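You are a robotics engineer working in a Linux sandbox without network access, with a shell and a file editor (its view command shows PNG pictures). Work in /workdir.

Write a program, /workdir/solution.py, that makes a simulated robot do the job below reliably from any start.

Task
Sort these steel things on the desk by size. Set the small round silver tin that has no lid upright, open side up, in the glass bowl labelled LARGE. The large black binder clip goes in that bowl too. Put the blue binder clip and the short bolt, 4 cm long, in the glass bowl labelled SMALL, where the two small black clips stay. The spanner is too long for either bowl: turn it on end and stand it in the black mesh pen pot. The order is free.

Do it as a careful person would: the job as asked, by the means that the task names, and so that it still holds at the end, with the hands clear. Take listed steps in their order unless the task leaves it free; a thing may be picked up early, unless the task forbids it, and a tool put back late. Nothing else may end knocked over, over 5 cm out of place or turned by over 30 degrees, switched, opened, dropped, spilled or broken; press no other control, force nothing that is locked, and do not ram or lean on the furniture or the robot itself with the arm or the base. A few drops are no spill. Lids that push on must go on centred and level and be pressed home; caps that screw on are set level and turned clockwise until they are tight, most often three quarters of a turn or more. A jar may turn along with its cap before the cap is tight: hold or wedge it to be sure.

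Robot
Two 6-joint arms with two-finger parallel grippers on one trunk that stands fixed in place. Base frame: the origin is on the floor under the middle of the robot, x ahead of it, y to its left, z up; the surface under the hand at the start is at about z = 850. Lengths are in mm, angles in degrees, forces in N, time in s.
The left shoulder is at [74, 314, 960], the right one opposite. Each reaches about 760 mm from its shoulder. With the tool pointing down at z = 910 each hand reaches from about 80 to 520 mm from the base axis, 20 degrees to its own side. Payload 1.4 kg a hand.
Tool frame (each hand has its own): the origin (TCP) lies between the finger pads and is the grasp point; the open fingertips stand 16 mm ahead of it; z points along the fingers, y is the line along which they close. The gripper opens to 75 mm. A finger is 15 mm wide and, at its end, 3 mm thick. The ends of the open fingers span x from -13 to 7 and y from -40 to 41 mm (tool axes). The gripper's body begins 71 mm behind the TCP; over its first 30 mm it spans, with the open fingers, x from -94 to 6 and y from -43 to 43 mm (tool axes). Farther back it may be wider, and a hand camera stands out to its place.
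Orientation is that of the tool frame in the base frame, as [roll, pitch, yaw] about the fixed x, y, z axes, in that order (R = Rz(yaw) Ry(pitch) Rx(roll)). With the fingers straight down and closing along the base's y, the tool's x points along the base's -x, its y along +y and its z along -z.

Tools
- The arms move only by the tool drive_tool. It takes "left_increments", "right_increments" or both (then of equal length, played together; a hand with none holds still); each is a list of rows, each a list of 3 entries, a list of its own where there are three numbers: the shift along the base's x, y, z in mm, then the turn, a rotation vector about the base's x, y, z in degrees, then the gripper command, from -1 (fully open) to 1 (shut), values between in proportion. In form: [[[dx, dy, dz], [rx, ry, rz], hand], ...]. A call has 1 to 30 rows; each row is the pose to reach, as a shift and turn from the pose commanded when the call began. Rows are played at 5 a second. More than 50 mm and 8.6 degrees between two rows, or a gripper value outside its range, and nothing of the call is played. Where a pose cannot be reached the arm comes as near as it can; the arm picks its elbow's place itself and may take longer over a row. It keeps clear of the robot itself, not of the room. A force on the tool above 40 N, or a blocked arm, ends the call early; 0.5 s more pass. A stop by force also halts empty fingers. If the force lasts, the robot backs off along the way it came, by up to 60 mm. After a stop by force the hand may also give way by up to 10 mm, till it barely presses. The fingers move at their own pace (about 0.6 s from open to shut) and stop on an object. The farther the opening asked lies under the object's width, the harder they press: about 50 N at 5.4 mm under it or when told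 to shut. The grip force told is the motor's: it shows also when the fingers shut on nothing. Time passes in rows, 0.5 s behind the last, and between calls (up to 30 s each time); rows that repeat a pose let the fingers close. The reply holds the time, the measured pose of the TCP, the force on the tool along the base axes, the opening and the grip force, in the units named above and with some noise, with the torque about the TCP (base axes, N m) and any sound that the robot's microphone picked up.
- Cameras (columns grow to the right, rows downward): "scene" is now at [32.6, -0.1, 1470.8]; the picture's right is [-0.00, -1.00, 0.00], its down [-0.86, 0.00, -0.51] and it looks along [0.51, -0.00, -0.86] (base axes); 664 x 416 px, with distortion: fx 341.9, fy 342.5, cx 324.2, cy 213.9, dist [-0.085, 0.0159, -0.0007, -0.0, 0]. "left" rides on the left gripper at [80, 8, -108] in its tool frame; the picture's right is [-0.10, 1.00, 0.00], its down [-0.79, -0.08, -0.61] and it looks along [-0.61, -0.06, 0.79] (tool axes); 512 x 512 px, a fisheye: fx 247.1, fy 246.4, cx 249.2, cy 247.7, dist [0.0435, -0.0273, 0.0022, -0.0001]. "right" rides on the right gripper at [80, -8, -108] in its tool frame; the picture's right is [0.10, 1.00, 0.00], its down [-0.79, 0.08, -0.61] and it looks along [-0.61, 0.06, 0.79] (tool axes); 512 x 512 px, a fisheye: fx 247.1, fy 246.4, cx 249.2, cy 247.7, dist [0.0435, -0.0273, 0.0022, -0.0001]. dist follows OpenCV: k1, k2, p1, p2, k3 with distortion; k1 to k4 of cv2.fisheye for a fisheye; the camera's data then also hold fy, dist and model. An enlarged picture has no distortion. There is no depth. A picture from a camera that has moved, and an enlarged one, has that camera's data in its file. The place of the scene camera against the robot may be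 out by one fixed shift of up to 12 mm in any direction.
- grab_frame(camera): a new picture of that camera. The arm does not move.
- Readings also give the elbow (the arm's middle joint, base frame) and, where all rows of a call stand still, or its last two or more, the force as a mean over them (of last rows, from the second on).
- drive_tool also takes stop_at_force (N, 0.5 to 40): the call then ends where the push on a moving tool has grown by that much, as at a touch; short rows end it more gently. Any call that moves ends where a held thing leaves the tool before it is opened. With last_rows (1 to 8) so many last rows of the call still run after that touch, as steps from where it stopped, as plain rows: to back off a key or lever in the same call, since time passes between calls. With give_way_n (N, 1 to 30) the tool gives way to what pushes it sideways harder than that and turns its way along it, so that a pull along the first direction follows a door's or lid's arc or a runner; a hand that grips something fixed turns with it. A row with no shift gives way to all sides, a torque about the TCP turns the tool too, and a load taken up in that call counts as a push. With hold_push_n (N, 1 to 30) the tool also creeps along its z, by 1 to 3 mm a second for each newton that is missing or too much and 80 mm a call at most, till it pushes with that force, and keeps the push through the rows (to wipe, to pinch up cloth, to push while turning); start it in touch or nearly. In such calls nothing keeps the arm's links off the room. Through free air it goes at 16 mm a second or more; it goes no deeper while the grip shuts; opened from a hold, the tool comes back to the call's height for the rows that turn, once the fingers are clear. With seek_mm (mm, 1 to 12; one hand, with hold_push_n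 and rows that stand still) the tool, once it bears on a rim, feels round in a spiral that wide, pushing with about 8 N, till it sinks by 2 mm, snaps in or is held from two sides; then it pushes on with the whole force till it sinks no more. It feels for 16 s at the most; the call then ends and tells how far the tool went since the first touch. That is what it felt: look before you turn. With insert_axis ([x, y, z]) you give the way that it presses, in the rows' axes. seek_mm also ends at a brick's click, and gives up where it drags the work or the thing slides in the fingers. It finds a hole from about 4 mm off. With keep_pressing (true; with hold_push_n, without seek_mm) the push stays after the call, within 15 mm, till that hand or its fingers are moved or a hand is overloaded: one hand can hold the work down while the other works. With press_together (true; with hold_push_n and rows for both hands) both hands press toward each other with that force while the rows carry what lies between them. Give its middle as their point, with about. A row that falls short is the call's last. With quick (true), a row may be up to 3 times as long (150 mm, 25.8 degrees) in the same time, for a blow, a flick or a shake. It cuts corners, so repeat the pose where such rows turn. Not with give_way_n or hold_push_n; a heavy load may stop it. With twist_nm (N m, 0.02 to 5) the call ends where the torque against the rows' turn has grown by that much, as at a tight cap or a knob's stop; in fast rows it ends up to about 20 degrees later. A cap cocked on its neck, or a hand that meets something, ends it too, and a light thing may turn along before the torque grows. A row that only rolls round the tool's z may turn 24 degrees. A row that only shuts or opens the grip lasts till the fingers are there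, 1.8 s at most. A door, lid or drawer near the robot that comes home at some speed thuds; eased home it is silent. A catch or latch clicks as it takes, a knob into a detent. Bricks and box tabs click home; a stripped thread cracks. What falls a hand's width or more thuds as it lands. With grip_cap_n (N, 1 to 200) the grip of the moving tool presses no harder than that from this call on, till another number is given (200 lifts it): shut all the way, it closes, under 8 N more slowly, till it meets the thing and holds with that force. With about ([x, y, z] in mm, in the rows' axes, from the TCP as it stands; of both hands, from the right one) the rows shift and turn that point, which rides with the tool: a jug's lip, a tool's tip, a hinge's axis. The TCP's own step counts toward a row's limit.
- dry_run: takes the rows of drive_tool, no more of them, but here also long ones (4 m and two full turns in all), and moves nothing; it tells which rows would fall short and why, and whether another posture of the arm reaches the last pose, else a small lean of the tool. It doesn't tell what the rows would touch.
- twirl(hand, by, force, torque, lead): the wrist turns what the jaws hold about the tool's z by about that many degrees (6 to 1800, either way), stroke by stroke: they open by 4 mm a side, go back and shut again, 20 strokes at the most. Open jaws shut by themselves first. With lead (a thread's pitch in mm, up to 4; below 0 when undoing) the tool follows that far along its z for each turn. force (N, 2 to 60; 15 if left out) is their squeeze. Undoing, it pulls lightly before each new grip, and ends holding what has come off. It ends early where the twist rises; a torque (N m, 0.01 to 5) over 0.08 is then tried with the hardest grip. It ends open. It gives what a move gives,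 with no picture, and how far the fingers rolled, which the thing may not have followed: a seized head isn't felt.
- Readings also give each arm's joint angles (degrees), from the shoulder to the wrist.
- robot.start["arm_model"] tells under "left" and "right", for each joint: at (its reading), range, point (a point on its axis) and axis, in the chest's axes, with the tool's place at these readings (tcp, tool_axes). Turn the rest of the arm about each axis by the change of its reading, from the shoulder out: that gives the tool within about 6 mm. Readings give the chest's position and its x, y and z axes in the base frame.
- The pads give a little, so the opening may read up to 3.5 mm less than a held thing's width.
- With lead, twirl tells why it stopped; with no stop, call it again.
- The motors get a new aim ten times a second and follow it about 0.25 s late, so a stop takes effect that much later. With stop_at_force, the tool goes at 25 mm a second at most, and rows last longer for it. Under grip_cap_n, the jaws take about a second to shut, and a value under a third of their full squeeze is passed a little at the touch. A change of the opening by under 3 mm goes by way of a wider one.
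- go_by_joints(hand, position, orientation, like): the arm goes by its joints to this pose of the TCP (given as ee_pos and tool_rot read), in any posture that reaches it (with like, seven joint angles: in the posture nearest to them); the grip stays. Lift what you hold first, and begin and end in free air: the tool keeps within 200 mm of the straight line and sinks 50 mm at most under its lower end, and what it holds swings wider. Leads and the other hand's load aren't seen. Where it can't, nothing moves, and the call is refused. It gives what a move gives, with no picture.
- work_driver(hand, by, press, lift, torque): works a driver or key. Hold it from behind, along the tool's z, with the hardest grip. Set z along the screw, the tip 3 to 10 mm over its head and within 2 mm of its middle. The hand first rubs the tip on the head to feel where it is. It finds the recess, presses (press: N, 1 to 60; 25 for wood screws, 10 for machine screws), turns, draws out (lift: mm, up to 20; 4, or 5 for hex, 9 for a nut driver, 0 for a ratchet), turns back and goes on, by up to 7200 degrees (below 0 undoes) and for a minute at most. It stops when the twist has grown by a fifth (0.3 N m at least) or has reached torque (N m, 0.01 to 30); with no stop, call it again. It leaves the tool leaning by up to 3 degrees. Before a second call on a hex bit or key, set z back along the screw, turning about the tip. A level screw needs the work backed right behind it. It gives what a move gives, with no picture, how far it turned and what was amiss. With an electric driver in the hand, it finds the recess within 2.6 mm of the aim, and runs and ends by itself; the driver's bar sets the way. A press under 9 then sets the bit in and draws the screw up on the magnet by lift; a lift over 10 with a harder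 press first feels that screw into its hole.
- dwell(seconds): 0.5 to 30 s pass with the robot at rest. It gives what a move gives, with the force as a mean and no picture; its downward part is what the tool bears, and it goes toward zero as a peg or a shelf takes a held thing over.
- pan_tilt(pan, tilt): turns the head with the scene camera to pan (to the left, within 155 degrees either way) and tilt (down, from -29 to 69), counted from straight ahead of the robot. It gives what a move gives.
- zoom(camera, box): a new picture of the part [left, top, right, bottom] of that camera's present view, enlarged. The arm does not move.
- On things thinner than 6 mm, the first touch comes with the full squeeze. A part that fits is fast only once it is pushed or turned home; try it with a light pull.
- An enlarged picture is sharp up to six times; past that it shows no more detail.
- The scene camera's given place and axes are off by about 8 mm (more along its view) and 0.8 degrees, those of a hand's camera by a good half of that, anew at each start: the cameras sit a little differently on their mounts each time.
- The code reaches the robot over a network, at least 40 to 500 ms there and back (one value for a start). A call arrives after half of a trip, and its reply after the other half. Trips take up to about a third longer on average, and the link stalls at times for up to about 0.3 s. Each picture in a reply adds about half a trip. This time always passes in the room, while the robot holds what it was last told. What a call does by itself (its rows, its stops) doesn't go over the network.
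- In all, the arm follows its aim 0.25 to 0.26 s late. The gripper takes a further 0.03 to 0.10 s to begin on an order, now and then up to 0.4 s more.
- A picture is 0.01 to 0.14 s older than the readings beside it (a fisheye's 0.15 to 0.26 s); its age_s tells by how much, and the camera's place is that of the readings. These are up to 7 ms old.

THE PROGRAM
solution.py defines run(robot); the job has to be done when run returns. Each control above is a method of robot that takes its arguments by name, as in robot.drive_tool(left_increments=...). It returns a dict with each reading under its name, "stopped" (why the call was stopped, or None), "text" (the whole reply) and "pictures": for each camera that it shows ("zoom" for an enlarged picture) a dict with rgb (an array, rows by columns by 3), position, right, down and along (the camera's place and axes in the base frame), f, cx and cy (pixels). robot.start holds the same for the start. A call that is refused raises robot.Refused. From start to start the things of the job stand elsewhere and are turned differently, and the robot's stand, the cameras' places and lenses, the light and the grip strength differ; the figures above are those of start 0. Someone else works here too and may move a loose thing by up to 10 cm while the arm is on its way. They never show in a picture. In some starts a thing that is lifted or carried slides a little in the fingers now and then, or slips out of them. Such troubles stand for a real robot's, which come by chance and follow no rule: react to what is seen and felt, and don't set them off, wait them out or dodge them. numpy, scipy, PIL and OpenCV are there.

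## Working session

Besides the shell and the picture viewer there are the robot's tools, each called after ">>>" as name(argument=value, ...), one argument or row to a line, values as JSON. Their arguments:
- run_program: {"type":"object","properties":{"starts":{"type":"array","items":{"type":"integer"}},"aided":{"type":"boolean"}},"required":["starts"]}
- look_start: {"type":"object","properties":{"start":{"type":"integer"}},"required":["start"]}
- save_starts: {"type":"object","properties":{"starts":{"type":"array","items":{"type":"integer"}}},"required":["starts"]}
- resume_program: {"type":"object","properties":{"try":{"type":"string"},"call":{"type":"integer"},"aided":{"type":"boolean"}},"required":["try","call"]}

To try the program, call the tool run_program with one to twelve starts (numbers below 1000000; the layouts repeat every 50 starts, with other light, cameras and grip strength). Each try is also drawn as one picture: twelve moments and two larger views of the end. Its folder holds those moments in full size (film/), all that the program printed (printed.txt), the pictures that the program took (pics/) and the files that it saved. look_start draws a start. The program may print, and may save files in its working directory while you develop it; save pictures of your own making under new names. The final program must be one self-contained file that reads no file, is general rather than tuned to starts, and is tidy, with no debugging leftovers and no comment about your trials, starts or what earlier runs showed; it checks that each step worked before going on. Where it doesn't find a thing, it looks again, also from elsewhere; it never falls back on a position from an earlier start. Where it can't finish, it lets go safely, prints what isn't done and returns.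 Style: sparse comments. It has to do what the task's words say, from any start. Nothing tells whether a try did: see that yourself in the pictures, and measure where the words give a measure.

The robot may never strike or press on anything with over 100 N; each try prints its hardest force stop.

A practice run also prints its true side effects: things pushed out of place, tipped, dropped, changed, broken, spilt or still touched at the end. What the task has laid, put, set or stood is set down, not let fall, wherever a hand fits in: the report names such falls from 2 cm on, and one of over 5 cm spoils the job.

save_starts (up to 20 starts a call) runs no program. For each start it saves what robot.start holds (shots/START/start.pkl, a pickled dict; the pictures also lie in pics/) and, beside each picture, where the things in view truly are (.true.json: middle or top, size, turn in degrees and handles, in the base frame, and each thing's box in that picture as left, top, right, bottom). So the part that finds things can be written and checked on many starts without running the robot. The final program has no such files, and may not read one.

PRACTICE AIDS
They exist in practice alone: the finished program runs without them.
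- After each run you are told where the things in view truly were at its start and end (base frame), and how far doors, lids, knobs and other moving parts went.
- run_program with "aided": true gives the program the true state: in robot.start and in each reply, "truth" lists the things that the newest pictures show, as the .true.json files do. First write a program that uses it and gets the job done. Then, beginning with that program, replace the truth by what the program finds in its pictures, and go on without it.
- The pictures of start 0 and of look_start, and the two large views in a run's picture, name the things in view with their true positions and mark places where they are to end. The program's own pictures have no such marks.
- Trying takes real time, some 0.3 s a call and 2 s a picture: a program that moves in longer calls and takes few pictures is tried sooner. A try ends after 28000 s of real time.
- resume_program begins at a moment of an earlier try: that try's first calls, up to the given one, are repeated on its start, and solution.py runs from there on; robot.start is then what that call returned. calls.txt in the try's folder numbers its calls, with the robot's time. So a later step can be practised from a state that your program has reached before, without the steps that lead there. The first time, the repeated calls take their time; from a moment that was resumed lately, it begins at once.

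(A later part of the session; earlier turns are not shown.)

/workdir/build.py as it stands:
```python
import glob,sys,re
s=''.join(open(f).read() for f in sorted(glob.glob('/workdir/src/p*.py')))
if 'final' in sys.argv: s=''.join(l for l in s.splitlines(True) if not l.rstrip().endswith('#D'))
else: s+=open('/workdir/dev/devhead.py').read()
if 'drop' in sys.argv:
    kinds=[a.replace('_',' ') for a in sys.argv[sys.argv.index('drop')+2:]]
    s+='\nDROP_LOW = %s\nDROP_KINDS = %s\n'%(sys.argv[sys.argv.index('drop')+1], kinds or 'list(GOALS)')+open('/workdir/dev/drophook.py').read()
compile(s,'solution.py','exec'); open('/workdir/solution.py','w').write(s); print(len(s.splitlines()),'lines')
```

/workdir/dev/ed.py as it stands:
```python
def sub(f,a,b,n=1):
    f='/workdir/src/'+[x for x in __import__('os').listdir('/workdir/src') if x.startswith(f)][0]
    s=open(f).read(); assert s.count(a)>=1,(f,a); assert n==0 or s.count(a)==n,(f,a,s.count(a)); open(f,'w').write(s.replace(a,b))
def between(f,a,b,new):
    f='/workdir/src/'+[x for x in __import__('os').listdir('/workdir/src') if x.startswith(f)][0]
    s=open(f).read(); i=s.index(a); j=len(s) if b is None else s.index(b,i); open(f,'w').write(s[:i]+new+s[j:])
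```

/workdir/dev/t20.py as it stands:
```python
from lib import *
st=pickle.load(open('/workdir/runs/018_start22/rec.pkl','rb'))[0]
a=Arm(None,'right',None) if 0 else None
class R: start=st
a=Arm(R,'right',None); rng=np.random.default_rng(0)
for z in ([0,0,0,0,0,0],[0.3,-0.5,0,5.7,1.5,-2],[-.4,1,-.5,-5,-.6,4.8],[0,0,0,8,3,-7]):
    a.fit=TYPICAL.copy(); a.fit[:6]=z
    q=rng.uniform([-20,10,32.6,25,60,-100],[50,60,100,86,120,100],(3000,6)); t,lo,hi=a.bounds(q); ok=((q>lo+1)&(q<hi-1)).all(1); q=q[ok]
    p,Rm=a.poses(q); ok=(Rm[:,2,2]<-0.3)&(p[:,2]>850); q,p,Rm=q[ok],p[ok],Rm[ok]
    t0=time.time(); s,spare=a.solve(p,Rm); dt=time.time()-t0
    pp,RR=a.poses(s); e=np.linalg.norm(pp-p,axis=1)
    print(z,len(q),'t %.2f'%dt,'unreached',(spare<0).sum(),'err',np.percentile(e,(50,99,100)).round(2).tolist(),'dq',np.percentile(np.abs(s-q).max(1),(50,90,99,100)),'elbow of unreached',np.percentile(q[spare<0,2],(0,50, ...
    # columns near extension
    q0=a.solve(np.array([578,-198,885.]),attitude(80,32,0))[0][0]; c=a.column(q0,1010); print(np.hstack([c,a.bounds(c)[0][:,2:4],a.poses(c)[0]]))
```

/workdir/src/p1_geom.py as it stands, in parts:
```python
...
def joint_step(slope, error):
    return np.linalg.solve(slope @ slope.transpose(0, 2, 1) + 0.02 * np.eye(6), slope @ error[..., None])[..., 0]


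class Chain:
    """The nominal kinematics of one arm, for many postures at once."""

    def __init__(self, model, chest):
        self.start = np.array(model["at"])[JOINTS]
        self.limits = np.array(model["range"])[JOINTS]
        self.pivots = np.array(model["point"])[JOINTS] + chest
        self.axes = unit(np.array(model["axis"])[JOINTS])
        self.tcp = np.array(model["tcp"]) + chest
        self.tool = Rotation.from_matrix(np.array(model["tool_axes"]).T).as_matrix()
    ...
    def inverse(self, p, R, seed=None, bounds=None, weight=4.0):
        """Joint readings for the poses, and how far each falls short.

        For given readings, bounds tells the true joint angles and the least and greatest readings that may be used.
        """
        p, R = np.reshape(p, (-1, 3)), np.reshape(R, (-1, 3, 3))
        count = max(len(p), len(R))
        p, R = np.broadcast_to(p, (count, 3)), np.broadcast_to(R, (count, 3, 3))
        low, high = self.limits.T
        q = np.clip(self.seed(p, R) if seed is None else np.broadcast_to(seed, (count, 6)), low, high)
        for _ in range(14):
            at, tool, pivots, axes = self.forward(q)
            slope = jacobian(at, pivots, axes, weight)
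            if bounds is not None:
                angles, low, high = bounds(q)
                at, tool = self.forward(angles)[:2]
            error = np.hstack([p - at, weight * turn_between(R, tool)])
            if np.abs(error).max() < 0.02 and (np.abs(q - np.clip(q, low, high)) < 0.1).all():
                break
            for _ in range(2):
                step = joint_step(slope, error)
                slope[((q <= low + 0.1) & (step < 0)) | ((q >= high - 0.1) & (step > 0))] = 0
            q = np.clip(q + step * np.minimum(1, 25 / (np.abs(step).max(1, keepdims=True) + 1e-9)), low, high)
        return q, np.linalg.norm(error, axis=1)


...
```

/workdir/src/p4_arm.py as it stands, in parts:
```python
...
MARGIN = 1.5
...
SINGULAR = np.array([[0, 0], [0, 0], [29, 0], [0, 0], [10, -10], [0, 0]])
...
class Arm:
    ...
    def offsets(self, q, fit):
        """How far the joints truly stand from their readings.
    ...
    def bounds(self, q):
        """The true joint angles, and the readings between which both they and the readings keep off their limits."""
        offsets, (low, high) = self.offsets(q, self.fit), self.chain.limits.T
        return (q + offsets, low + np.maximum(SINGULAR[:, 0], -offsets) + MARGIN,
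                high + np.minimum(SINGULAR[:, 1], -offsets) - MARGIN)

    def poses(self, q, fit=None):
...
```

```bash
cd /workdir; python3 - <<'E'
import sys; sys.path.insert(0,'dev')
from ed import *
sub('p4','''        offsets, (low, high) = self.offsets(q, self.fit), self.chain.limits.T
        return (q + offsets, low + np.maximum(SINGULAR[:, 0], -offsets) + MARGIN,
                high + np.minimum(SINGULAR[:, 1], -offsets) - MARGIN)
''','''        offsets = self.offsets(q, self.fit)
        read, true = (self.chain.limits + SINGULAR).T, (self.chain.limits + 0.7 * SINGULAR).T
        return q + offsets, np.maximum(read[0], true[0] - offsets) + MARGIN, np.minimum(read[1], true[1] - offsets) - MARGIN
''')
E
python3 build.py; python3 dev/t20.py
```

```text
1879 lines
[0, 0, 0, 0, 0, 0] 2127 t 0.10 unreached 0 err [0.0, 0.0, 0.0] dq [0. 0. 0. 0.] elbow of unreached 
[[   5.8   58.9   35.6   73.5   59.1  -71.5   36.4   73.7  578.  -198.   885. ]
 [   5.8   59.1   34.2   74.6   59.1  -71.5   35.    74.8  578.  -198.   890. ]
 [   5.8   58.2   32.5   76.2   59.1  -71.1   33.3   76.4  578.  -198.   905. ]
 [   5.8   56.5   32.5   76.4   59.1  -70.6   33.3   76.6  578.  -198.   920. ]
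 [   5.8   54.8   32.5   76.6   59.   -70.    33.3   76.8  577.9 -198.   935. ]
 [   5.8   53.1   32.5   76.6   59.   -69.4   33.3   76.8  577.9 -198.   950. ]
 [   5.7   51.5   32.5   76.5   58.9  -68.8   33.3   76.7  577.9 -198.   964.9]
 [   5.7   49.8   32.5   76.3   58.8  -68.1   33.3   76.5  577.9 -198.   979.9]
 [   5.6   48.2   32.5   75.9   58.7  -67.4   33.3   76.2  577.8 -198.   994.9]
 [   5.6   46.6   32.5   75.5   58.6  -66.6   33.3   75.8  577.8 -198.  1009.9]]
[0.3, -0.5, 0, 5.7, 1.5, -2] 1741 t 0.11 unreached 0 err [0.0, 0.0, 0.01] dq [0. 0. 0. 0.] elbow of unreached 
[[   5.3   51.1   49.    62.9   57.5  -69.8   36.4   73.7  578.  -198.   885. ]
 [   5.3   51.2   47.7   64.1   57.5  -69.8   34.7   75.1  578.  -198.   890. ]
 [   5.3   51.8   43.1   67.9   57.5  -69.7   28.6   79.6  578.  -198.   905. ]
 [   5.3   51.8   39.7   70.5   57.5  -69.4   23.9   82.8  578.  -198.   920. ]
 [   5.3   50.3   39.5   70.8   57.4  -68.9   24.    82.9  577.5 -198.   933.3]
 [   5.2   49.6   38.9   72.4   57.4  -68.3   23.4   84.4  572.8 -198.5  941.7]
 [   5.2   47.3   39.1   71.2   57.2  -67.6   24.4   82.8  577.  -198.   961.1]
 [   5.1   47.2   38.2   73.5   57.2  -67.    23.1   85.3  569.4 -198.8  964.5]
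 [   5.1   46.1   37.8   74.    57.1  -66.3   22.9   85.6  567.9 -199.   975.6]
 [   5.    45.    37.4   74.3   56.9  -65.5   22.7   85.9  566.5 -199.1  986.4]]
[-0.4, 1, -0.5, -5, -0.6, 4.8] 2112 t 0.19 unreached 0 err [0.0, 0.0, 0.02] dq [0.  0.  0.  0.1] elbow of unreached 
[[   6.4   61.1   32.5   75.2   59.8  -74.8   55.4   60.9  567.9 -198.3  881.4]
 [   6.4   60.1   32.5   75.6   59.8  -74.6   55.1   61.4  567.9 -198.3  890. ]
 [   6.4   58.4   32.5   76.1   59.8  -74.2   54.5   62.3  567.9 -198.3  905. ]
 [   6.4   56.7   32.5   76.5   59.8  -73.8   53.9   63.   567.9 -198.3  920. ]
 [   6.4   55.1   32.5   76.8   59.8  -73.3   53.4   63.7  567.8 -198.3  935. ]
 [   6.3   53.4   32.5   77.    59.8  -72.8   52.8   64.2  567.8 -198.3  950. ]
 [   6.3   51.8   32.5   77.1   59.8  -72.2   52.2   64.7  567.8 -198.3  964.9]
 [   6.3   50.2   32.5   77.    59.7  -71.6   51.6   65.   567.8 -198.3  979.9]
 [   6.3   48.6   32.5   76.9   59.7  -71.    50.9   65.2  567.7 -198.3  994.9]
 [   6.2   47.    32.5   76.6   59.6  -70.3   50.3   65.3  567.7 -198.3 1009.9]]
[0, 0, 0, 8, 3, -7] 1464 t 0.09 unreached 0 err [0.0, 0.01, 0.01] dq [0. 0. 0. 0.] elbow of unreached 
[[   4.5   48.    53.6   59.4   55.6  -66.1   36.4   73.7  578.  -198.   885. ]
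 [   4.5   48.1   52.2   60.6   55.6  -66.1   34.6   75.1  578.  -198.   890. ]
 [   4.5   48.7   47.7   64.5   55.6  -66.    28.2   79.8  577.9 -198.   905. ]
 [   4.5   48.5   44.6   66.9   55.6  -65.7   23.8   82.8  578.  -198.   920. ]
 [   4.4   47.    44.4   67.2   55.5  -65.1   24.1   82.8  577.5 -198.   932.8]
 [   4.4   45.5   44.2   67.5   55.4  -64.4   24.3   82.8  577.3 -198.   946.5]
 [   4.3   43.9   44.    67.6   55.2  -63.7   24.5   82.7  577.  -198.   960. ]
 [   4.3   43.9   42.9   70.5   55.1  -63.1   22.9   85.7  568.1 -198.8  963.5]
 [   4.2   42.9   42.5   71.    54.9  -62.4   22.6   86.1  566.3 -198.9  974.3]
 [   4.5   42.1   41.5   72.9   55.9  -67.4   21.4   88.1  564.4 -200.4  983.5]]
```

```bash
cd /workdir; python3 - <<'E'
import sys; sys.path.insert(0,'dev')
from ed import *
sub('p1','''            for _ in range(2):
                step = joint_step(slope, error)
                slope[((q <= low + 0.1) & (step < 0)) | ((q >= high - 0.1) & (step > 0))] = 0
            q = np.clip(q + step * np.minimum(1, 25 / (np.abs(step).max(1, keepdims=True) + 1e-9)), low, high)
''','''            q = bounded_step(q, slope, error, low, high)
''')
sub('p1','''class Chain:
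''','''def bounded_step(q, slope, error, low, high):
    """New joint angles that lessen the error; a joint that runs out stays at its bound, and the others make up for it."""
    step, held = joint_step(slope, error), np.zeros(q.shape, bool)
    share = 25 / np.maximum(np.abs(step).max(1, keepdims=True), 25)
    step *= share
    for _ in range(2):
        held |= (q + step < low) | (q + step > high)
        step = held * (np.clip(q + step, low, high) - q)
        step += joint_step(slope * ~held[..., None], share * error - (step[:, None] @ slope)[:, 0])
    return np.clip(q + np.clip(step, -25, 25), low, high)


class Chain:
''')
E
python3 build.py; python3 dev/t20.py
```

```text
1888 lines
[0, 0, 0, 0, 0, 0] 2127 t 0.11 unreached 0 err [0.0, 0.0, 0.0] dq [0. 0. 0. 0.] elbow of unreached 
[[   5.8   58.9   35.6   73.5   59.1  -71.5   36.4   73.7  578.  -198.   885. ]
 [   5.8   59.1   34.2   74.6   59.1  -71.5   35.    74.8  578.  -198.   890. ]
 [   5.8   58.2   32.5   76.2   59.1  -71.1   33.3   76.4  578.  -198.   905. ]
 [   5.8   56.5   32.5   76.4   59.1  -70.6   33.3   76.6  578.  -198.   920. ]
 [   5.8   54.8   32.5   76.6   59.   -70.    33.3   76.8  577.9 -198.   935. ]
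 [   5.8   53.1   32.5   76.6   59.   -69.4   33.3   76.8  577.9 -198.   950. ]
 [   5.7   51.5   32.5   76.5   58.9  -68.8   33.3   76.7  577.9 -198.   964.9]
 [   5.7   49.8   32.5   76.3   58.8  -68.1   33.3   76.5  577.9 -198.   979.9]
 [   5.6   48.2   32.5   75.9   58.7  -67.4   33.3   76.2  577.8 -198.   994.9]
 [   5.6   46.6   32.5   75.5   58.6  -66.6   33.3   75.8  577.8 -198.  1009.9]]
[0.3, -0.5, 0, 5.7, 1.5, -2] 1741 t 0.12 unreached 0 err [0.0, 0.0, 0.01] dq [0. 0. 0. 0.] elbow of unreached 
[[   5.3   51.1   49.    62.9   57.5  -69.8   36.4   73.7  578.  -198.   885. ]
 [   5.3   51.2   47.7   64.1   57.5  -69.8   34.7   75.1  578.  -198.   890. ]
 [   5.3   51.8   43.1   67.9   57.5  -69.7   28.6   79.6  578.  -198.   905. ]
 [   5.3   51.8   39.6   70.5   57.5  -69.4   23.8   82.8  578.  -198.   920. ]
 [   5.3   50.2   39.3   70.9   57.4  -68.8   23.8   82.9  578.  -198.   935. ]
 [   5.2   48.7   39.    71.1   57.3  -68.2   23.8   83.   577.9 -198.   950. ]
 [   5.2   47.1   38.7   71.2   57.3  -67.5   23.8   82.9  577.9 -198.   964.9]
 [   5.1   45.6   38.3   71.2   57.1  -66.8   23.8   82.7  577.9 -198.   979.9]
 [   3.9   44.4   38.    75.4   52.7  -86.    23.8   86.5  576.  -198.5  994.6]
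 [   3.8   42.9   37.6   75.6   52.3  -87.3   23.8   86.5  575.7 -198.6 1009.5]]
[-0.4, 1, -0.5, -5, -0.6, 4.8] 2112 t 0.22 unreached 0 err [0.0, 0.0, 0.02] dq [0.  0.  0.  0.1] elbow of unreached 
[[   4.4   59.3   32.5   86.5   57.5  -82.9   54.7   72.4  533.5 -213.9  894.5]
 [   4.7   58.    32.5   86.5   58.3  -80.9   54.3   72.7  533.6 -213.9  905. ]
 [   4.9   56.2   32.5   86.5   59.2  -78.4   53.7   73.   533.8 -213.8  920. ]
 [   5.1   54.4   32.5   86.5   59.8  -76.5   53.1   73.4  533.9 -213.8  935. ]
 [   5.2   52.6   32.5   86.5   60.1  -75.    52.5   73.8  534.  -213.8  950. ]
 [   5.1   50.8   32.5   86.5   60.2  -74.1   51.8   74.2  534.  -213.8  965. ]
 [   5.1   49.1   32.5   86.5   59.9  -73.7   51.2   74.6  533.9 -213.8  980. ]
 [   4.9   47.4   32.5   86.5   59.4  -73.9   50.5   75.   533.8 -213.8  995. ]
 [   4.6   45.8   32.5   86.5   58.6  -74.6   49.8   75.5  533.7 -213.8 1009.9]]
[0, 0, 0, 8, 3, -7] 1464 t 0.10 unreached 0 err [0.0, 0.01, 0.01] dq [0. 0. 0. 0.] elbow of unreached 
[[   4.5   48.    53.6   59.4   55.6  -66.1   36.4   73.7  578.  -198.   885. ]
 [   4.5   48.1   52.2   60.6   55.6  -66.1   34.6   75.1  578.  -198.   890. ]
 [   4.5   48.7   47.7   64.5   55.6  -66.    28.2   79.8  577.9 -198.   905. ]
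 [   4.5   48.5   44.5   66.9   55.6  -65.7   23.8   82.8  578.  -198.   920. ]
 [   4.4   46.8   44.2   67.3   55.5  -65.    23.8   82.9  577.9 -198.   935. ]
 [   4.4   45.2   43.9   67.6   55.4  -64.3   23.8   82.9  577.9 -198.   950. ]
 [   4.3   43.7   43.5   67.7   55.2  -63.6   23.8   82.8  577.9 -198.   964.9]
 [   3.4   42.4   43.    72.    51.9  -81.6   23.8   86.5  576.1 -198.5  979.6]
 [   3.3   40.9   42.6   72.2   51.6  -82.5   23.8   86.5  575.9 -198.5  994.5]
 [   3.2   39.4   42.1   72.5   51.2  -83.8   23.8   86.5  575.7 -198.6 1009.4]]
```

```bash
cd /workdir; python3 - <<'E'
import sys; sys.path.insert(0,'dev')
from ed import *
sub('p1','''        held |= (q + step < low) | (q + step > high)
''','''        excess = np.abs(q + step - np.clip(q + step, low, high)) / (np.abs(step) + 1) * ~held
        held |= (excess > 1e-6) & (excess == excess.max(1, keepdims=True))
''')
E
python3 build.py; python3 dev/t20.py
```

```text
1889 lines
[0, 0, 0, 0, 0, 0] 2127 t 0.11 unreached 0 err [0.0, 0.0, 0.0] dq [0. 0. 0. 0.] elbow of unreached 
[[   5.8   58.9   35.6   73.5   59.1  -71.5   36.4   73.7  578.  -198.   885. ]
 [   5.8   59.1   34.2   74.6   59.1  -71.5   35.    74.8  578.  -198.   890. ]
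 [   5.8   58.2   32.5   76.2   59.1  -71.1   33.3   76.4  578.  -198.   905. ]
 [   5.8   56.5   32.5   76.4   59.1  -70.6   33.3   76.6  578.  -198.   920. ]
 [   5.8   54.8   32.5   76.6   59.   -70.    33.3   76.8  577.9 -198.   935. ]
 [   5.8   53.1   32.5   76.6   59.   -69.4   33.3   76.8  577.9 -198.   950. ]
 [   5.7   51.5   32.5   76.5   58.9  -68.8   33.3   76.7  577.9 -198.   964.9]
 [   5.7   49.8   32.5   76.3   58.8  -68.1   33.3   76.5  577.9 -198.   979.9]
 [   5.6   48.2   32.5   75.9   58.7  -67.4   33.3   76.2  577.8 -198.   994.9]
 [   5.6   46.6   32.5   75.5   58.6  -66.6   33.3   75.8  577.8 -198.  1009.9]]
[0.3, -0.5, 0, 5.7, 1.5, -2] 1741 t 0.12 unreached 0 err [0.0, 0.0, 0.01] dq [0. 0. 0. 0.] elbow of unreached 
[[   5.3   51.1   49.    62.9   57.5  -69.8   36.4   73.7  578.  -198.   885. ]
 [   5.3   51.2   47.7   64.1   57.5  -69.8   34.7   75.1  578.  -198.   890. ]
 [   5.3   51.8   43.1   67.9   57.5  -69.7   28.6   79.6  578.  -198.   905. ]
 [   5.3   51.8   39.6   70.5   57.5  -69.4   23.8   82.8  578.  -198.   920. ]
 [   5.3   50.2   39.3   70.9   57.4  -68.8   23.8   82.9  578.  -198.   935. ]
 [   5.2   48.7   39.    71.1   57.3  -68.2   23.8   83.   577.9 -198.   950. ]
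 [   5.2   47.1   38.7   71.2   57.3  -67.5   23.8   82.9  577.9 -198.   964.9]
 [   5.1   45.6   38.3   71.2   57.1  -66.8   23.8   82.7  577.9 -198.   979.9]
 [   5.    44.    38.    71.1   57.   -66.    23.8   82.3  577.8 -198.   994.9]
 [   5.    42.6   37.6   70.9   56.8  -65.2   23.8   81.9  577.8 -198.  1009.9]]
[-0.4, 1, -0.5, -5, -0.6, 4.8] 2112 t 0.21 unreached 0 err [0.0, 0.0, 0.02] dq [0.  0.  0.  0.1] elbow of unreached 
[[   6.4   61.1   32.5   75.2   59.8  -74.8   55.4   60.9  567.9 -198.3  881.4]
 [   6.4   60.1   32.5   75.6   59.8  -74.6   55.1   61.4  567.9 -198.3  890. ]
 [   6.4   58.4   32.5   76.1   59.8  -74.2   54.5   62.3  567.9 -198.3  905. ]
 [   6.4   56.7   32.5   76.5   59.8  -73.8   53.9   63.   567.9 -198.3  920. ]
 [   6.4   55.1   32.5   76.8   59.8  -73.3   53.4   63.7  567.8 -198.3  935. ]
 [   6.3   53.4   32.5   77.    59.8  -72.8   52.8   64.2  567.8 -198.3  950. ]
 [   6.3   51.8   32.5   77.1   59.8  -72.2   52.2   64.7  567.8 -198.3  964.9]
 [   6.3   50.2   32.5   77.    59.7  -71.6   51.6   65.   567.8 -198.3  979.9]
 [   6.3   48.6   32.5   76.9   59.7  -71.    50.9   65.2  567.7 -198.3  994.9]
 [   6.2   47.    32.5   76.6   59.6  -70.3   50.3   65.3  567.7 -198.3 1009.9]]
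[0, 0, 0, 8, 3, -7] 1464 t 0.10 unreached 0 err [0.0, 0.01, 0.01] dq [0. 0. 0. 0.] elbow of unreached 
[[   4.5   48.    53.6   59.4   55.6  -66.1   36.4   73.7  578.  -198.   885. ]
 [   4.5   48.1   52.2   60.6   55.6  -66.1   34.6   75.1  578.  -198.   890. ]
 [   4.5   48.7   47.7   64.5   55.6  -66.    28.2   79.8  577.9 -198.   905. ]
 [   4.5   48.5   44.5   66.9   55.6  -65.7   23.8   82.8  578.  -198.   920. ]
 [   4.4   46.8   44.2   67.3   55.5  -65.    23.8   82.9  577.9 -198.   935. ]
 [   4.4   45.2   43.9   67.6   55.4  -64.3   23.8   82.9  577.9 -198.   950. ]
 [   4.3   43.7   43.5   67.7   55.2  -63.6   23.8   82.8  577.9 -198.   964.9]
 [   4.2   42.1   43.1   67.8   55.   -62.8   23.8   82.6  577.9 -198.   979.9]
 [   4.1   40.6   42.7   67.7   54.8  -62.    23.8   82.3  577.8 -198.   994.9]
 [   4.    39.1   42.3   67.6   54.6  -61.1   23.8   81.8  577.8 -198.  1009.9]]
```

>>> run_program(
  starts=[22,103,108],
)

```text
start 22: the program ran to its end; ended at 502 s after 362 calls; force stops 0; side effects: large binder clip was let fall 3 cm into its place; picture: runs/019_start22/film.png
truly, at the start (base frame, mm): silver disc tin middle [456.0, 138.0, 859.0], turned -149.0 degrees; LARGE bowl top [600.0, 120.0, 856.0], turned -90.0 degrees; large binder clip middle [510.0, 273.0, 857.0], turned -56.0 degrees; glass bowl middle [600.0, 120.0, 878.0], turned -90.0 degrees; blue binder clip middle [567.0, -343.0, 854.0], turned -154.0 degrees; glass bowl middle [589.0, -222.0, 878.0], turned 15.0 degrees; small bolt middle [593.0, -104.0, 856.0], turned 146.0 degrees; spanner middle [432.0, 10.0, 854.0], turned -89.0 degrees; pen pot middle [539.0, 11.0, 899.0], turned -89.0 degrees; large binder clip jaw middle [511.0, 274.0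, 860.0], turned to -0.0 degrees (shut 0.0, open 38.0); large binder clip lever middle [534.0, 289.0, 857.0], turned to -0.0 degrees (shut 0.0, open 160.0); large binder clip lever middle [534.0, 289.0, 852.0], turned to -0.0 degrees (shut 0.0, open 160.0); small binder clip jaw middle [594.0, -222.0, 862.0], turned to -0.0 degrees (shut 0.0, open 38.0); small binder clip jaw middle [597.0, -199.0, 867.0], turned to -0.0 degrees (shut 0.0, open 38.0); pick-up magnet middle [690.0, 370.0, 872.0], turned -90.0 degrees; kitchen scale tare button middle [714.0, 445.0, 869.0], slid to -0.0 (shut 0.0, open 2.0)
truly, at the end (base frame, mm): silver disc tin middle [611.0, 116.0, 865.0], turned -119.0 degrees; LARGE bowl top [600.0, 120.0, 856.0], turned -90.0 degrees; large binder clip middle [581.0, 124.0, 865.0], turned -98.0 degrees; glass bowl middle [600.0, 120.0, 878.0], turned -90.0 degrees; glass bowl middle [589.0, -222.0, 878.0], turned 15.0 degrees; small bolt middle [574.0, -219.0, 861.0], turned -121.0 degrees; spanner middle [553.0, 39.0, 939.0], turned -111.0 degrees; pen pot middle [539.0, 11.0, 899.0], turned -89.0 degrees
truly, parts that move: large binder clip jaw turns from 0 (shut) to 38 (open) degrees: -0 at the start, -0 to -0 on the way, -0 at the end; large binder clip lever turns from 0 (shut) to 160 (open) degrees: -0 at the start, -0 to -0 on the way, -0 at the end; large binder clip lever turns from 0 (shut) to 160 (open) degrees: -0 at the start, -0 to -0 on the way, -0 at the end; small binder clip jaw turns from 0 (shut) to 38 (open) degrees: -0 at the start, -0 to -0 on the way, -0 at the end; small binder clip jaw turns from 0 (shut) to 38 (open) degrees: -0 at the start, -0 to -0 on the way, -0 at the end; kitchen scale tare button slides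 from 0 (shut) to 2 (open) mm: -0 at the start, -0 to -0 on the way, -0 at the end; small binder clip jaw turns from 0 (shut) to 38 (open) degrees: -0 at the start, -0 to -0 on the way, -0 at the end; blue binder clip jaw turns from 0 (shut) to 38 (open) degrees: -0 at the start, -0 to -0 on the way, -0 at the end

start 103: the program ran to its end; ended at 768 s after 414 calls; force stops 0; side effects: none; picture: runs/019_start103/film.png
truly, at the start (base frame, mm): silver disc tin middle [536.0, 367.0, 859.0], turned 171.0 degrees; LARGE bowl top [594.0, 156.0, 856.0], turned 122.0 degrees; large binder clip middle [440.0, 173.0, 857.0], turned -135.0 degrees; glass bowl middle [594.0, 156.0, 878.0], turned 122.0 degrees; blue binder clip middle [483.0, -212.0, 854.0], turned -166.0 degrees; glass bowl middle [578.0, -250.0, 878.0], turned -180.0 degrees; small bolt middle [503.0, -150.0, 856.0], turned 28.0 degrees; spanner middle [454.0, 37.0, 854.0], turned -115.0 degrees; pen pot middle [626.0, 6.0, 899.0], turned -79.0 degrees; blue binder clip jaw middle [483.0, -212.0, 856.0], turned to -0.0 degrees (shut 0.0, open 38.0); small binder clip jaw middle [564.0, -270.0, 867.0], turned to -0.0 degrees (shut 0.0, open 38.0); foam screen wiper middle [730.0, -470.0, 865.0]; large binder clip jaw middle [441.0, 172.0, 860.0], turned to -0.0 degrees (shut 0.0, open 38.0); pick-up magnet middle [690.0, 420.0, 872.0], turned -90.0 degrees; usb stick middle [700.0, -550.0, 854.0], turned -65.0 degrees; large binder clip lever middle [460.0, 153.0, 857.0], turned to -0.0 degrees (shut 0.0, open 160.0)
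truly, at the end (base frame, mm): silver disc tin middle [604.0, 149.0, 865.0], turned -139.0 degrees; LARGE bowl top [594.0, 156.0, 856.0], turned 122.0 degrees; large binder clip middle [580.0, 167.0, 867.0], turned -130.0 degrees; glass bowl middle [594.0, 156.0, 878.0], turned 122.0 degrees; glass bowl middle [579.0, -249.0, 878.0], turned 179.0 degrees; spanner middle [643.0, -1.0, 927.0], turned -20.0 degrees; pen pot middle [626.0, 6.0, 899.0], turned -79.0 degrees; pick-up magnet middle [690.0, 420.0, 872.0], turned -90.0 degrees; blue binder clip jaw middle [602.0, -253.0, 862.0], turned to -0.0 degrees (shut 0.0, open 38.0); usb stick middle [700.0, -550.0, 854.0], turned -65.0 degrees
truly, parts that move: blue binder clip jaw turns from 0 (shut) to 38 (open) degrees: -0 at the start, -0 to -0 on the way, -0 at the end; small binder clip jaw turns from 0 (shut) to 38 (open) degrees: -0 at the start, -0 to -0 on the way, -0 at the end; large binder clip jaw turns from 0 (shut) to 38 (open) degrees: -0 at the start, -0 to -0 on the way, -0 at the end; large binder clip lever turns from 0 (shut) to 160 (open) degrees: -0 at the start, -0 to -0 on the way, 0 at the end; large binder clip lever turns from 0 (shut) to 160 (open) degrees: -0 at the start, -0 to -0 on the way, -0 at the end; large binder clip lever turns from 0 (shut) to 160 (open) degrees: -0 at the start, -0 to -0 on the way, -0 at the end; blue binder clip lever turns from 0 (shut) to 160 (open) degrees: -0 at the start, -0 to -0 on the way, -0 at the end; blue binder clip lever turns from 0 (shut) to 160 (open) degrees: -0 at the start, -0 to -0 on the way, -0 at the end
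Looking again: the bolt is not where it was.
Looking again: the rim of a bowl is not where it was.

start 108: the program ran to its end; ended at 608 s after 363 calls; force stops 0; side effects: none; picture: runs/019_start108/film.png
truly, at the start (base frame, mm): silver disc tin middle [595.0, 430.0, 859.0], turned 136.0 degrees; LARGE bowl top [600.0, 262.0, 856.0], turned -44.0 degrees; large binder clip middle [467.0, 344.0, 857.0], turned 52.0 degrees; glass bowl middle [600.0, 262.0, 878.0], turned -44.0 degrees; blue binder clip middle [565.0, -78.0, 854.0], turned -102.0 degrees; glass bowl middle [643.0, -197.0, 878.0], turned -15.0 degrees; small bolt middle [597.0, -63.0, 856.0], turned 94.0 degrees; spanner middle [443.0, 50.0, 854.0], turned 65.0 degrees; pen pot middle [588.0, 43.0, 899.0], turned 164.0 degrees; blue binder clip jaw middle [565.0, -78.0, 856.0], turned to -0.0 degrees (shut 0.0, open 38.0); blue binder clip lever middle [582.0, -82.0, 855.0], turned to 0.0 degrees (shut 0.0, open 160.0); large binder clip lever middle [445.0, 362.0, 857.0], turned to -0.0 degrees (shut 0.0, open 160.0); large binder clip lever middle [445.0, 362.0, 852.0], turned to -0.0 degrees (shut 0.0, open 160.0); large binder clip jaw middle [466.0, 345.0, 860.0], turned to -0.0 degrees (shut 0.0, open 38.0); foam screen wiper middle [730.0, -420.0, 865.0]; usb stick middle [700.0, -500.0, 854.0], turned -65.0 degrees
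truly, at the end (base frame, mm): silver disc tin middle [609.0, 269.0, 865.0], turned 91.0 degrees; LARGE bowl top [600.0, 261.0, 856.0], turned -46.0 degrees; glass bowl middle [600.0, 261.0, 878.0], turned -46.0 degrees; glass bowl middle [648.0, -198.0, 878.0], turned -18.0 degrees; small bolt middle [658.0, -214.0, 862.0], turned 30.0 degrees; spanner middle [574.0, 33.0, 927.0], turned 37.0 degrees; pen pot middle [588.0, 43.0, 899.0], turned 164.0 degrees; large binder clip lever middle [601.0, 260.0, 888.0], turned to -0.0 degrees (shut 0.0, open 160.0); pick-up magnet middle [690.0, 470.0, 872.0], turned -90.0 degrees; large binder clip jaw middle [601.0, 238.0, 871.0], turned to -0.0 degrees (shut 0.0, open 38.0); usb stick middle [700.0, -500.0, 854.0], turned -65.0 degrees; kitchen scale tare button middle [714.0, 545.0, 869.0], slid to -0.0 (shut 0.0, open 2.0)
truly, parts that move: blue binder clip jaw turns from 0 (shut) to 38 (open) degrees: -0 at the start, -0 to -0 on the way, -0 at the end; blue binder clip lever turns from 0 (shut) to 160 (open) degrees: 0 at the start, 0 to 0 on the way, -0 at the end; large binder clip lever turns from 0 (shut) to 160 (open) degrees: -0 at the start, -0 to -0 on the way, -0 at the end; large binder clip lever turns from 0 (shut) to 160 (open) degrees: -0 at the start, -0 to -0 on the way, -0 at the end; large binder clip jaw turns from 0 (shut) to 38 (open) degrees: -0 at the start, -0 to -0 on the way, -0 at the end; blue binder clip lever turns from 0 (shut) to 160 (open) degrees: 0 at the start, 0 to 0 on the way, 0 at the end; blue binder clip lever turns from 0 (shut) to 160 (open) degrees: -0 at the start, -0 to -0 on the way, -0 at the end; kitchen scale tare button slides from 0 (shut) to 2 (open) mm: -0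 at the start, -0 to -0 on the way, -0 at the end
```

```bash
cd /workdir; cat dev/lg.sh; for r in 019_start22 019_start103 019_start108; do echo == $r; bash dev/lg.sh $r | cut -c1-220; done
```

```text
#!/bin/bash
grep -v -e refit -e '   lower' -e 'search' -e ' rest' -e ' near ' -e ' look ' -e ' vessel ' -e ' tips' runs/$1/dev.txt | sed "s/np.float64//g; s/'//g"
== 019_start22
#13  survey {left: [606.0, 125.0], right: [596.0, -217.0], pot: [543.0, 15.0]} {tin: ([460.0, 142.0], 0, 0.69), large clip: ([514.0, 278.0], 33, 0.75), blue clip: ([572.0, -337.0], -62, 0.7), spanner: ([436.0, 12.0], -88
#33    rim left [ 0.1 -0.8] 0.97 1.0
#33    inspect left 0.11 0.0
#53    rim right [-0.1  0.1] 0.91 1.0
#53    inspect right 0.15 443.5
#60  survey {left: [606.0, 125.0], right: [596.0, -217.0], pot: [543.0, 15.0]} {tin: ([460.0, 142.0], 0, 0.69), large clip: ([514.0, 278.0], 33, 0.76), blue clip: ([572.0, -337.0], -62, 0.71), spanner: ([436.0, 12.0], -8
#60  pick tin left c6 ypr(-60 32 0) o60 -> c39 ypr(-30 32 0) o46 gap6 [ 3.1 25.  25.   9.1 -5.2]
#69    seen [0.5 0.5] 0.0 0.56 1.0
#80    down -0.2 [ 0.6  0.1 -0.2] [-0.  -0.2 -0. ]
#81    width 39.5
#90    rim left [ 0.9 -1.2] 0.89 0.81
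#101    set c39 ypr(-30 32 0) o46 gap6 [ 3.1 25.  25.   9.1 -5.2] -1.0 [ 1.2  0.5 -1. ] [-0.  -0.2  0.1] 39.5
#111    rim left [-0.2 -0.9] 0.98 1.0
#111    inspect left 0.67 397.75
#111    sign tin 0.6731202803316818
#118  survey {left: [606.0, 125.0], right: [596.0, -217.0], pot: [543.0, 15.0]} {large clip: ([514.0, 278.0], 33, 0.75), blue clip: ([572.0, -337.0], -62, 0.7), spanner: ([436.0, 12.0], -88, 0.63), bolt: ([595.0, -100.0]
#118  pick large clip left c8 ypr(33 -0 -5) o60 -> c75 ypr(-0 32 0) o38 gap4 [ 25.3   1.5   3.4 -26.    0. ]
#127    seen [0. 0.] 1.5 0.79 1.0
#139    down -0.6 [ 0.3 -0.3 -0.6] [-0.  -0.2 -0.1]
#140    width 31.5
#149    rim left [ 1.4 -0.7] 0.94 0.74
#162    set c75 ypr(-0 32 0) o38 gap4 [ 25.3   1.5   3.4 -26.    0. ] 0.0 [-0.  -0.1  0. ] [-0.1  0.1 -0. ] 31.5
#172    rim left [-0.2 -0.8] 0.99 1.0
#172    inspect left 0.55 845.75
#172    sign large clip 746.25
#179  survey {left: [606.0, 125.0], right: [596.0, -217.0], pot: [543.0, 15.0]} {blue clip: ([572.0, -337.0], -62, 0.7), spanner: ([436.0, 13.0], -89, 0.63), bolt: ([595.0, -99.0], 151, 0.55)}
#179  pick blue clip right c3 ypr(-62 8 0) o47 -> c28 ypr(80 -0 -10) o25 gap9 [ 13.6   8.5   2.    0.  -22. ]
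#188    seen [ 1.  -0.5] -2.2 0.7 1.0
#198    down -2.3 [-1.5  1.1 -2.3] [0.  0.  0.1]
#199    width 18.6
#209    rim right [-0.7 -0.6] 1.0 0.64
#216    set c28 ypr(80 -0 -10) o25 gap9 [ 13.6   8.5   2.    0.  -22. ] -4.1 [-2.  -0.6 -4.1] [-0.2  1.1 -0.3] 18.6
#227    rim right [0.1 0.1] 0.9 1.0
#227    inspect right 0.11 384.5
#227    sign blue clip 494.25
#234  survey {left: [606.0, 125.0], right: [596.0, -217.0], pot: [543.0, 15.0]} {spanner: ([436.0, 13.0], -89, 0.63), bolt: ([595.0, -99.0], 151, 0.56)}
#234  pick bolt right c5 ypr(-29 24 5) o35 -> c37 ypr(80 32 0) o13 gap4 [ 15.9   7.    7.  -24.    9.9]
#243    seen [0.  1.5] -4.7 0.59 1.0
#253    down -1.6 [ 2.8  0.6 -1.6] [ 0.4 -0.9  0. ]
#254    width 5.5
#264    rim right [-0.4  0.2] 0.82 0.92
#280    set c37 ypr(80 32 0) o13 gap4 [ 15.9   7.    7.  -24.    9.9] -5.2 [ 0.1  0.4 -5.2] [-0.   0.3 -0. ] 5.5
#291    rim right [-0.1  0.1] 0.89 1.0
#291    inspect right 0.16 388.5
#291    sign bolt 307.5
#298  survey {left: [606.0, 125.0], right: [596.0, -216.0], pot: [543.0, 15.0]} {spanner: ([436.0, 12.0], -89, 0.62)}
#298  pick spanner right c1 ypr(91 16 0) o41 -> c11 ypr(60 95 0) o45 gap12
#307    seen [0.  0.5] 0.0 0.66 0.99
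#324    down -0.7 [ 0.6  0.8 -0.7] [ 0.3 -0.2  0. ]
#325    width 12.0
#335    rim pot [0. 0.] 0.0 0.0
#355    set c11 ypr(60 95 0) o45 gap12 -0.3 [-0.5  1.3 -0.3] [ 0.4 -0.8  0.1] 12.0
#362    sign spanner 1675
#362  cpu 65 clock 502.1
== 019_start103
#13  survey {left: [579.0, 166.0], right: [565.0, -240.0], pot: [608.0, 16.0]} {tin: ([518.0, 375.0], 0, 0.66), large clip: ([424.0, 183.0], -45, 0.82), blue clip: ([468.0, -201.0], -78, 0.7), spanner: ([438.0, 46.0], -1
#37    rim left [-0.1 -0.2] 1.0 1.0
#37    inspect left 0.06 0.0
#57    rim right [-0.4  0.1] 0.98 1.0
#57    inspect right 0.13 365.25
#64  survey {left: [579.0, 166.0], right: [565.0, -240.0], pot: [608.0, 16.0]} {tin: ([518.0, 375.0], 0, 0.67), large clip: ([424.0, 183.0], -45, 0.81), blue clip: ([468.0, -201.0], -78, 0.71), spanner: ([438.0, 46.0], -
#64  pick tin left c1 ypr(-75 24 0) o68 -> c17 ypr(-25 24 0) o46 gap8 [ 3.1 25.  25.   9.1 -5.2]
#73    seen [1.5 1.5] 0.0 0.53 1.0
#81    down -0.4 [ 0.5  0.  -0.4] [-0.2  0.   0.1]
#82    width 39.6
#91    rim left [ 0.3 -0.7] 0.94 0.8
#98    set c17 ypr(-25 24 0) o46 gap8 [ 3.1 25.  25.   9.1 -5.2] -3.0 [-2.   0.6 -3. ] [0.5 1.4 0. ] 39.6
#108    rim left [-0.4 -0.2] 1.0 0.97
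#108    inspect left 0.61 82.5
#108    sign tin 0.6114100038228141
#116  survey {left: [579.0, 166.0], right: [565.0, -240.0], pot: [608.0, 16.0]} {large clip: ([424.0, 183.0], -45, 0.82), blue clip: ([468.0, -201.0], -78, 0.71), spanner: ([438.0, 46.0], -115, 0.68), bolt: ([488.0, -140
#116  pick large clip left c3 ypr(-45 24 0) o60 -> c55 ypr(-40 22 0) o38 gap4 [ 19.5   0.5   3.  -15.6  15.6]
#125    seen [1.  0.5] -0.7 0.79 1.0
#136    down 0.9 [-0.8  0.4  0.9] [0.  0.2 0. ]
#137    width 31.2
#146    rim left [ 0.  -0.4] 0.91 0.71
#160    set c55 ypr(-40 22 0) o38 gap4 [ 19.5   0.5   3.  -15.6  15.6] -1.1 [-2.7  1.1 -1.1] [0.2 1.  0.1] 31.2
#170    rim left [-0.1 -0.3] 1.0 1.0
#170    inspect left 0.38 941.0
#170    sign large clip 1133.0
#178  survey {left: [579.0, 166.0], right: [565.0, -240.0], pot: [608.0, 16.0]} {blue clip: ([468.0, -201.0], -77, 0.71), spanner: ([438.0, 46.0], -115, 0.68), bolt: ([489.0, -141.0], 28, 0.44)}
#178  pick blue clip right c3 ypr(103 -10 0) o47 -> c20 ypr(-20 42 0) o25 gap10 [15.5 17.3  7.1 24.  -9.9]
#187    seen [ 0.5 -0.5] -1.2 0.65 1.0
#198    down 2.3 [-0.9  0.6  2.3] [-0.1  0.1  0. ]
#199    width 18.3
#209    rim right [ 0.4 -0.1] 0.73 0.93
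#221    set c20 ypr(-20 42 0) o25 gap10 [15.5 17.3  7.1 24.  -9.9] 1.0 [-0.6  0.3  1. ] [ 0.1 -0.  -0. ] 18.3
#231    rim right [-0.5  0.3] 0.96 1.0
#231    inspect right 0.05 296.0
#231    sign blue clip 783.75
#238  survey {left: [579.0, 166.0], right: [565.0, -240.0], pot: [608.0, 16.0]} {spanner: ([438.0, 46.0], -115, 0.68), bolt: ([488.0, -140.0], 23, 0.44)}
#238  pick bolt right c0 ypr(23 16 0) o35 -> c22 ypr(-0 22 10) o13 gap6 [ 3.4  7.3  7.4  9.9 24. ]
#247    seen [-18.5  16. ] -0.1 0.01 1.0
#247 !! Looking again: the bolt is not where it was.
#261  survey {left: [579.0, 166.0], right: [565.0, -240.0], pot: [608.0, 16.0]} {spanner: ([438.0, 46.0], -115, 0.67), bolt: ([540.0, -167.0], 19, 0.45)}
#261  pick bolt right c21 ypr(19 16 -15) o20 -> c21 ypr(-0 22 20) o13 gap7 [ 1.4  7.3  7.3  9.9 24. ]
#270    seen [ 0.5 -0.5] 1.6 0.47 1.0
#287    down -1.6 [-0.2  0.  -1.6] [-0.1  0.   0. ]
#288    width 5.4
#297    rim right [-0.3  0.1] 0.89 0.81
#313    set c21 ypr(-0 22 20) o13 gap7 [ 1.4  7.3  7.3  9.9 24. ] -2.3 [-3.6 -0.5 -2.3] [-0.   1.1 -0. ] 5.7
#324    rim right [0.3 0.2] 0.91 0.98
#324    inspect right 0.08 251.0
#324    sign bolt 472.25
#332  survey {left: [579.0, 166.0], right: [566.0, -238.0], pot: [608.0, 16.0]} {spanner: ([438.0, 46.0], -115, 0.67)}
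#332  pick spanner left c0 ypr(-115 8 0) o41 -> c4 ypr(-40 87 -2) o45 gap20
#341    seen [0. 0.] 0.4 0.65 1.0
#357    down 0.8 [-0.4 -0.1  0.8] [ 0.1  0.1 -0. ]
#358    width 14.1
#365 !! Looking again: the rim of a bowl is not where it was.
#378  survey {left: [579.0, 166.0], right: [566.0, -238.0], pot: [608.0, 16.0]} {}
#389    rim pot [0. 0.] 0.0 0.0
#407    set c4 ypr(-40 87 -2) o45 gap20 -0.8 [ 0.2 -1.1 -0.8] [-0.4 -0.6 -0. ] 14.1
#414    sign spanner 2121
#414  cpu 79 clock 766.5
== 019_start108
#13  survey {left: [581.0, 261.0], right: [625.0, -198.0], pot: [566.0, 41.0]} {tin: ([572.0, 426.0], 0, 0.64), large clip: ([446.0, 342.0], 141, 0.76), blue clip: ([545.0, -79.0], -12, 0.68), spanner: ([426.0, 50.0], 65
#34    rim left [-0.3 -0.2] 0.98 1.0
#34    inspect left 0.09 0.0
#56    rim right [-0.2  0. ] 0.94 1.0
#56    inspect right 0.18 460.75
#63  survey {left: [581.0, 261.0], right: [625.0, -198.0], pot: [566.0, 41.0]} {tin: ([572.0, 426.0], 0, 0.65), large clip: ([446.0, 342.0], 141, 0.77), blue clip: ([545.0, -79.0], -12, 0.69), spanner: ([426.0, 50.0], 65
#63  pick tin left c6 ypr(45 32 0) o60 -> c22 ypr(5 32 0) o46 gap6 [ 3.1 25.  25.  10.5  0. ]
#72    seen [-0.5  0. ] 0.0 0.6 1.0
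#80    down -0.4 [-0.7  0.2 -0.4] [-0.1  0.2 -0. ]
#81    width 39.6
#90    rim left [ 0.7 -0.3] 0.9 0.81
#101    set c22 ypr(5 32 0) o46 gap6 [ 3.1 25.  25.  10.5  0. ] -0.8 [-3.2  0.8 -0.8] [ 0.1  0.8 -0.1] 39.4
#111    rim left [-0.3 -0.2] 0.96 1.0
#111    inspect left 0.64 298.5
#111    sign tin 0.6413323706473288
#118  survey {left: [581.0, 261.0], right: [625.0, -198.0], pot: [567.0, 41.0]} {large clip: ([446.0, 342.0], 141, 0.76), blue clip: ([545.0, -79.0], -12, 0.68), spanner: ([425.0, 49.0], 64, 0.62), bolt: ([575.0, -62.0],
#118  pick large clip left c8 ypr(-39 32 0) o60 -> c69 ypr(-100 32 20) o38 gap4 [ 16.9  -2.    2.    0.  -26. ]
#127    seen [0. 2.] 0.7 0.8 1.0
#139    down -0.1 [-0.4 -0.1 -0.1] [-0.1  0.1 -0.1]
#140    width 31.3
#149    rim left [-0.5 -0.9] 0.99 0.82
#158    set c71 ypr(-100 32 20) o38 gap4 [ 16.9  -2.    2.    0.  -26. ] -1.8 [-1.9  0.6 -1.8] [0.1 0.8 0.2] 31.3
#170    rim left [-0.5 -0.1] 0.96 1.0
#170    inspect left 0.34 918.75
#170    sign large clip 1814.75
#178  survey {left: [580.0, 260.0], right: [625.0, -198.0], pot: [566.0, 41.0]} {blue clip: ([545.0, -79.0], -12, 0.68), spanner: ([426.0, 50.0], 65, 0.62), bolt: ([574.0, -62.0], 101, 0.52)}
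#178  pick blue clip right c3 ypr(-12 24 0) o39 -> c49 ypr(-20 22 20) o25 gap6 [16.6  6.2  3.  -9.9 24. ]
#187    seen [0. 0.] 1.2 0.68 1.0
#204    down 0.2 [1.8 1.2 0.2] [ 0.2 -0.8  0.2]
#205    width 18.4
#213    rim right [ 0.3 -0.1] 0.92 0.8
#229    set c49 ypr(-20 22 20) o25 gap6 [16.6  6.2  3.  -9.9 24. ] -8.2 [-0.8  0.4 -8.2] [-0.2  0.6 -0.1] 18.4
#239    rim right [-0.4  0.1] 0.93 1.0
#239    inspect right 0.17 371.25
#239    sign blue clip 651.75
#246  survey {left: [580.0, 260.0], right: [625.0, -197.0], pot: [567.0, 41.0]} {spanner: ([426.0, 50.0], 65, 0.62), bolt: ([575.0, -62.0], 99, 0.5)}
#246  pick bolt right c23 ypr(99 24 -15) o20 -> c46 ypr(20 32 -10) o13 gap5 [  1.6   2.5   2.2  18.4 -18.4]
#255    seen [ 3.5 -3.5] -4.7 0.44 1.0
#271    down 0.2 [-0.   0.7  0.2] [ 0.3 -0.4 -0. ]
#272    width 5.6
#281    rim right [0.5 0.4] 0.84 0.9
#288    set c46 ypr(20 32 -10) o13 gap5 [  1.6   2.5   2.2  18.4 -18.4] -3.1 [-1.4  1.5 -3.1] [0.1 0.6 0.1] 5.6
#298    rim right [ 0.2 -0.5] 0.94 1.0
#298    inspect right 0.23 415.0
#298    sign bolt 609.25
#305  survey {left: [580.0, 260.0], right: [629.0, -199.0], pot: [566.0, 41.0]} {spanner: ([425.0, 49.0], 64, 0.62)}
#305  pick spanner left c0 ypr(-116 8 0) o41 -> c0 ypr(-60 93 -0) o45 gap19
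#314    seen [-1.  -1.5] 0.8 0.65 0.97
#327    down 0.9 [0.3 0.2 0.9] [-0.4 -0.5  0. ]
#328    width 12.1
#338    rim pot [0. 0.] 0.0 0.0
#356    set c0 ypr(-60 93 -0) o45 gap19 -3.1 [ 0.4 -0.5 -3.1] [-0.3 -0.9 -0. ] 12.1
#363    sign spanner 217
#363  cpu 70 clock 607.4
```

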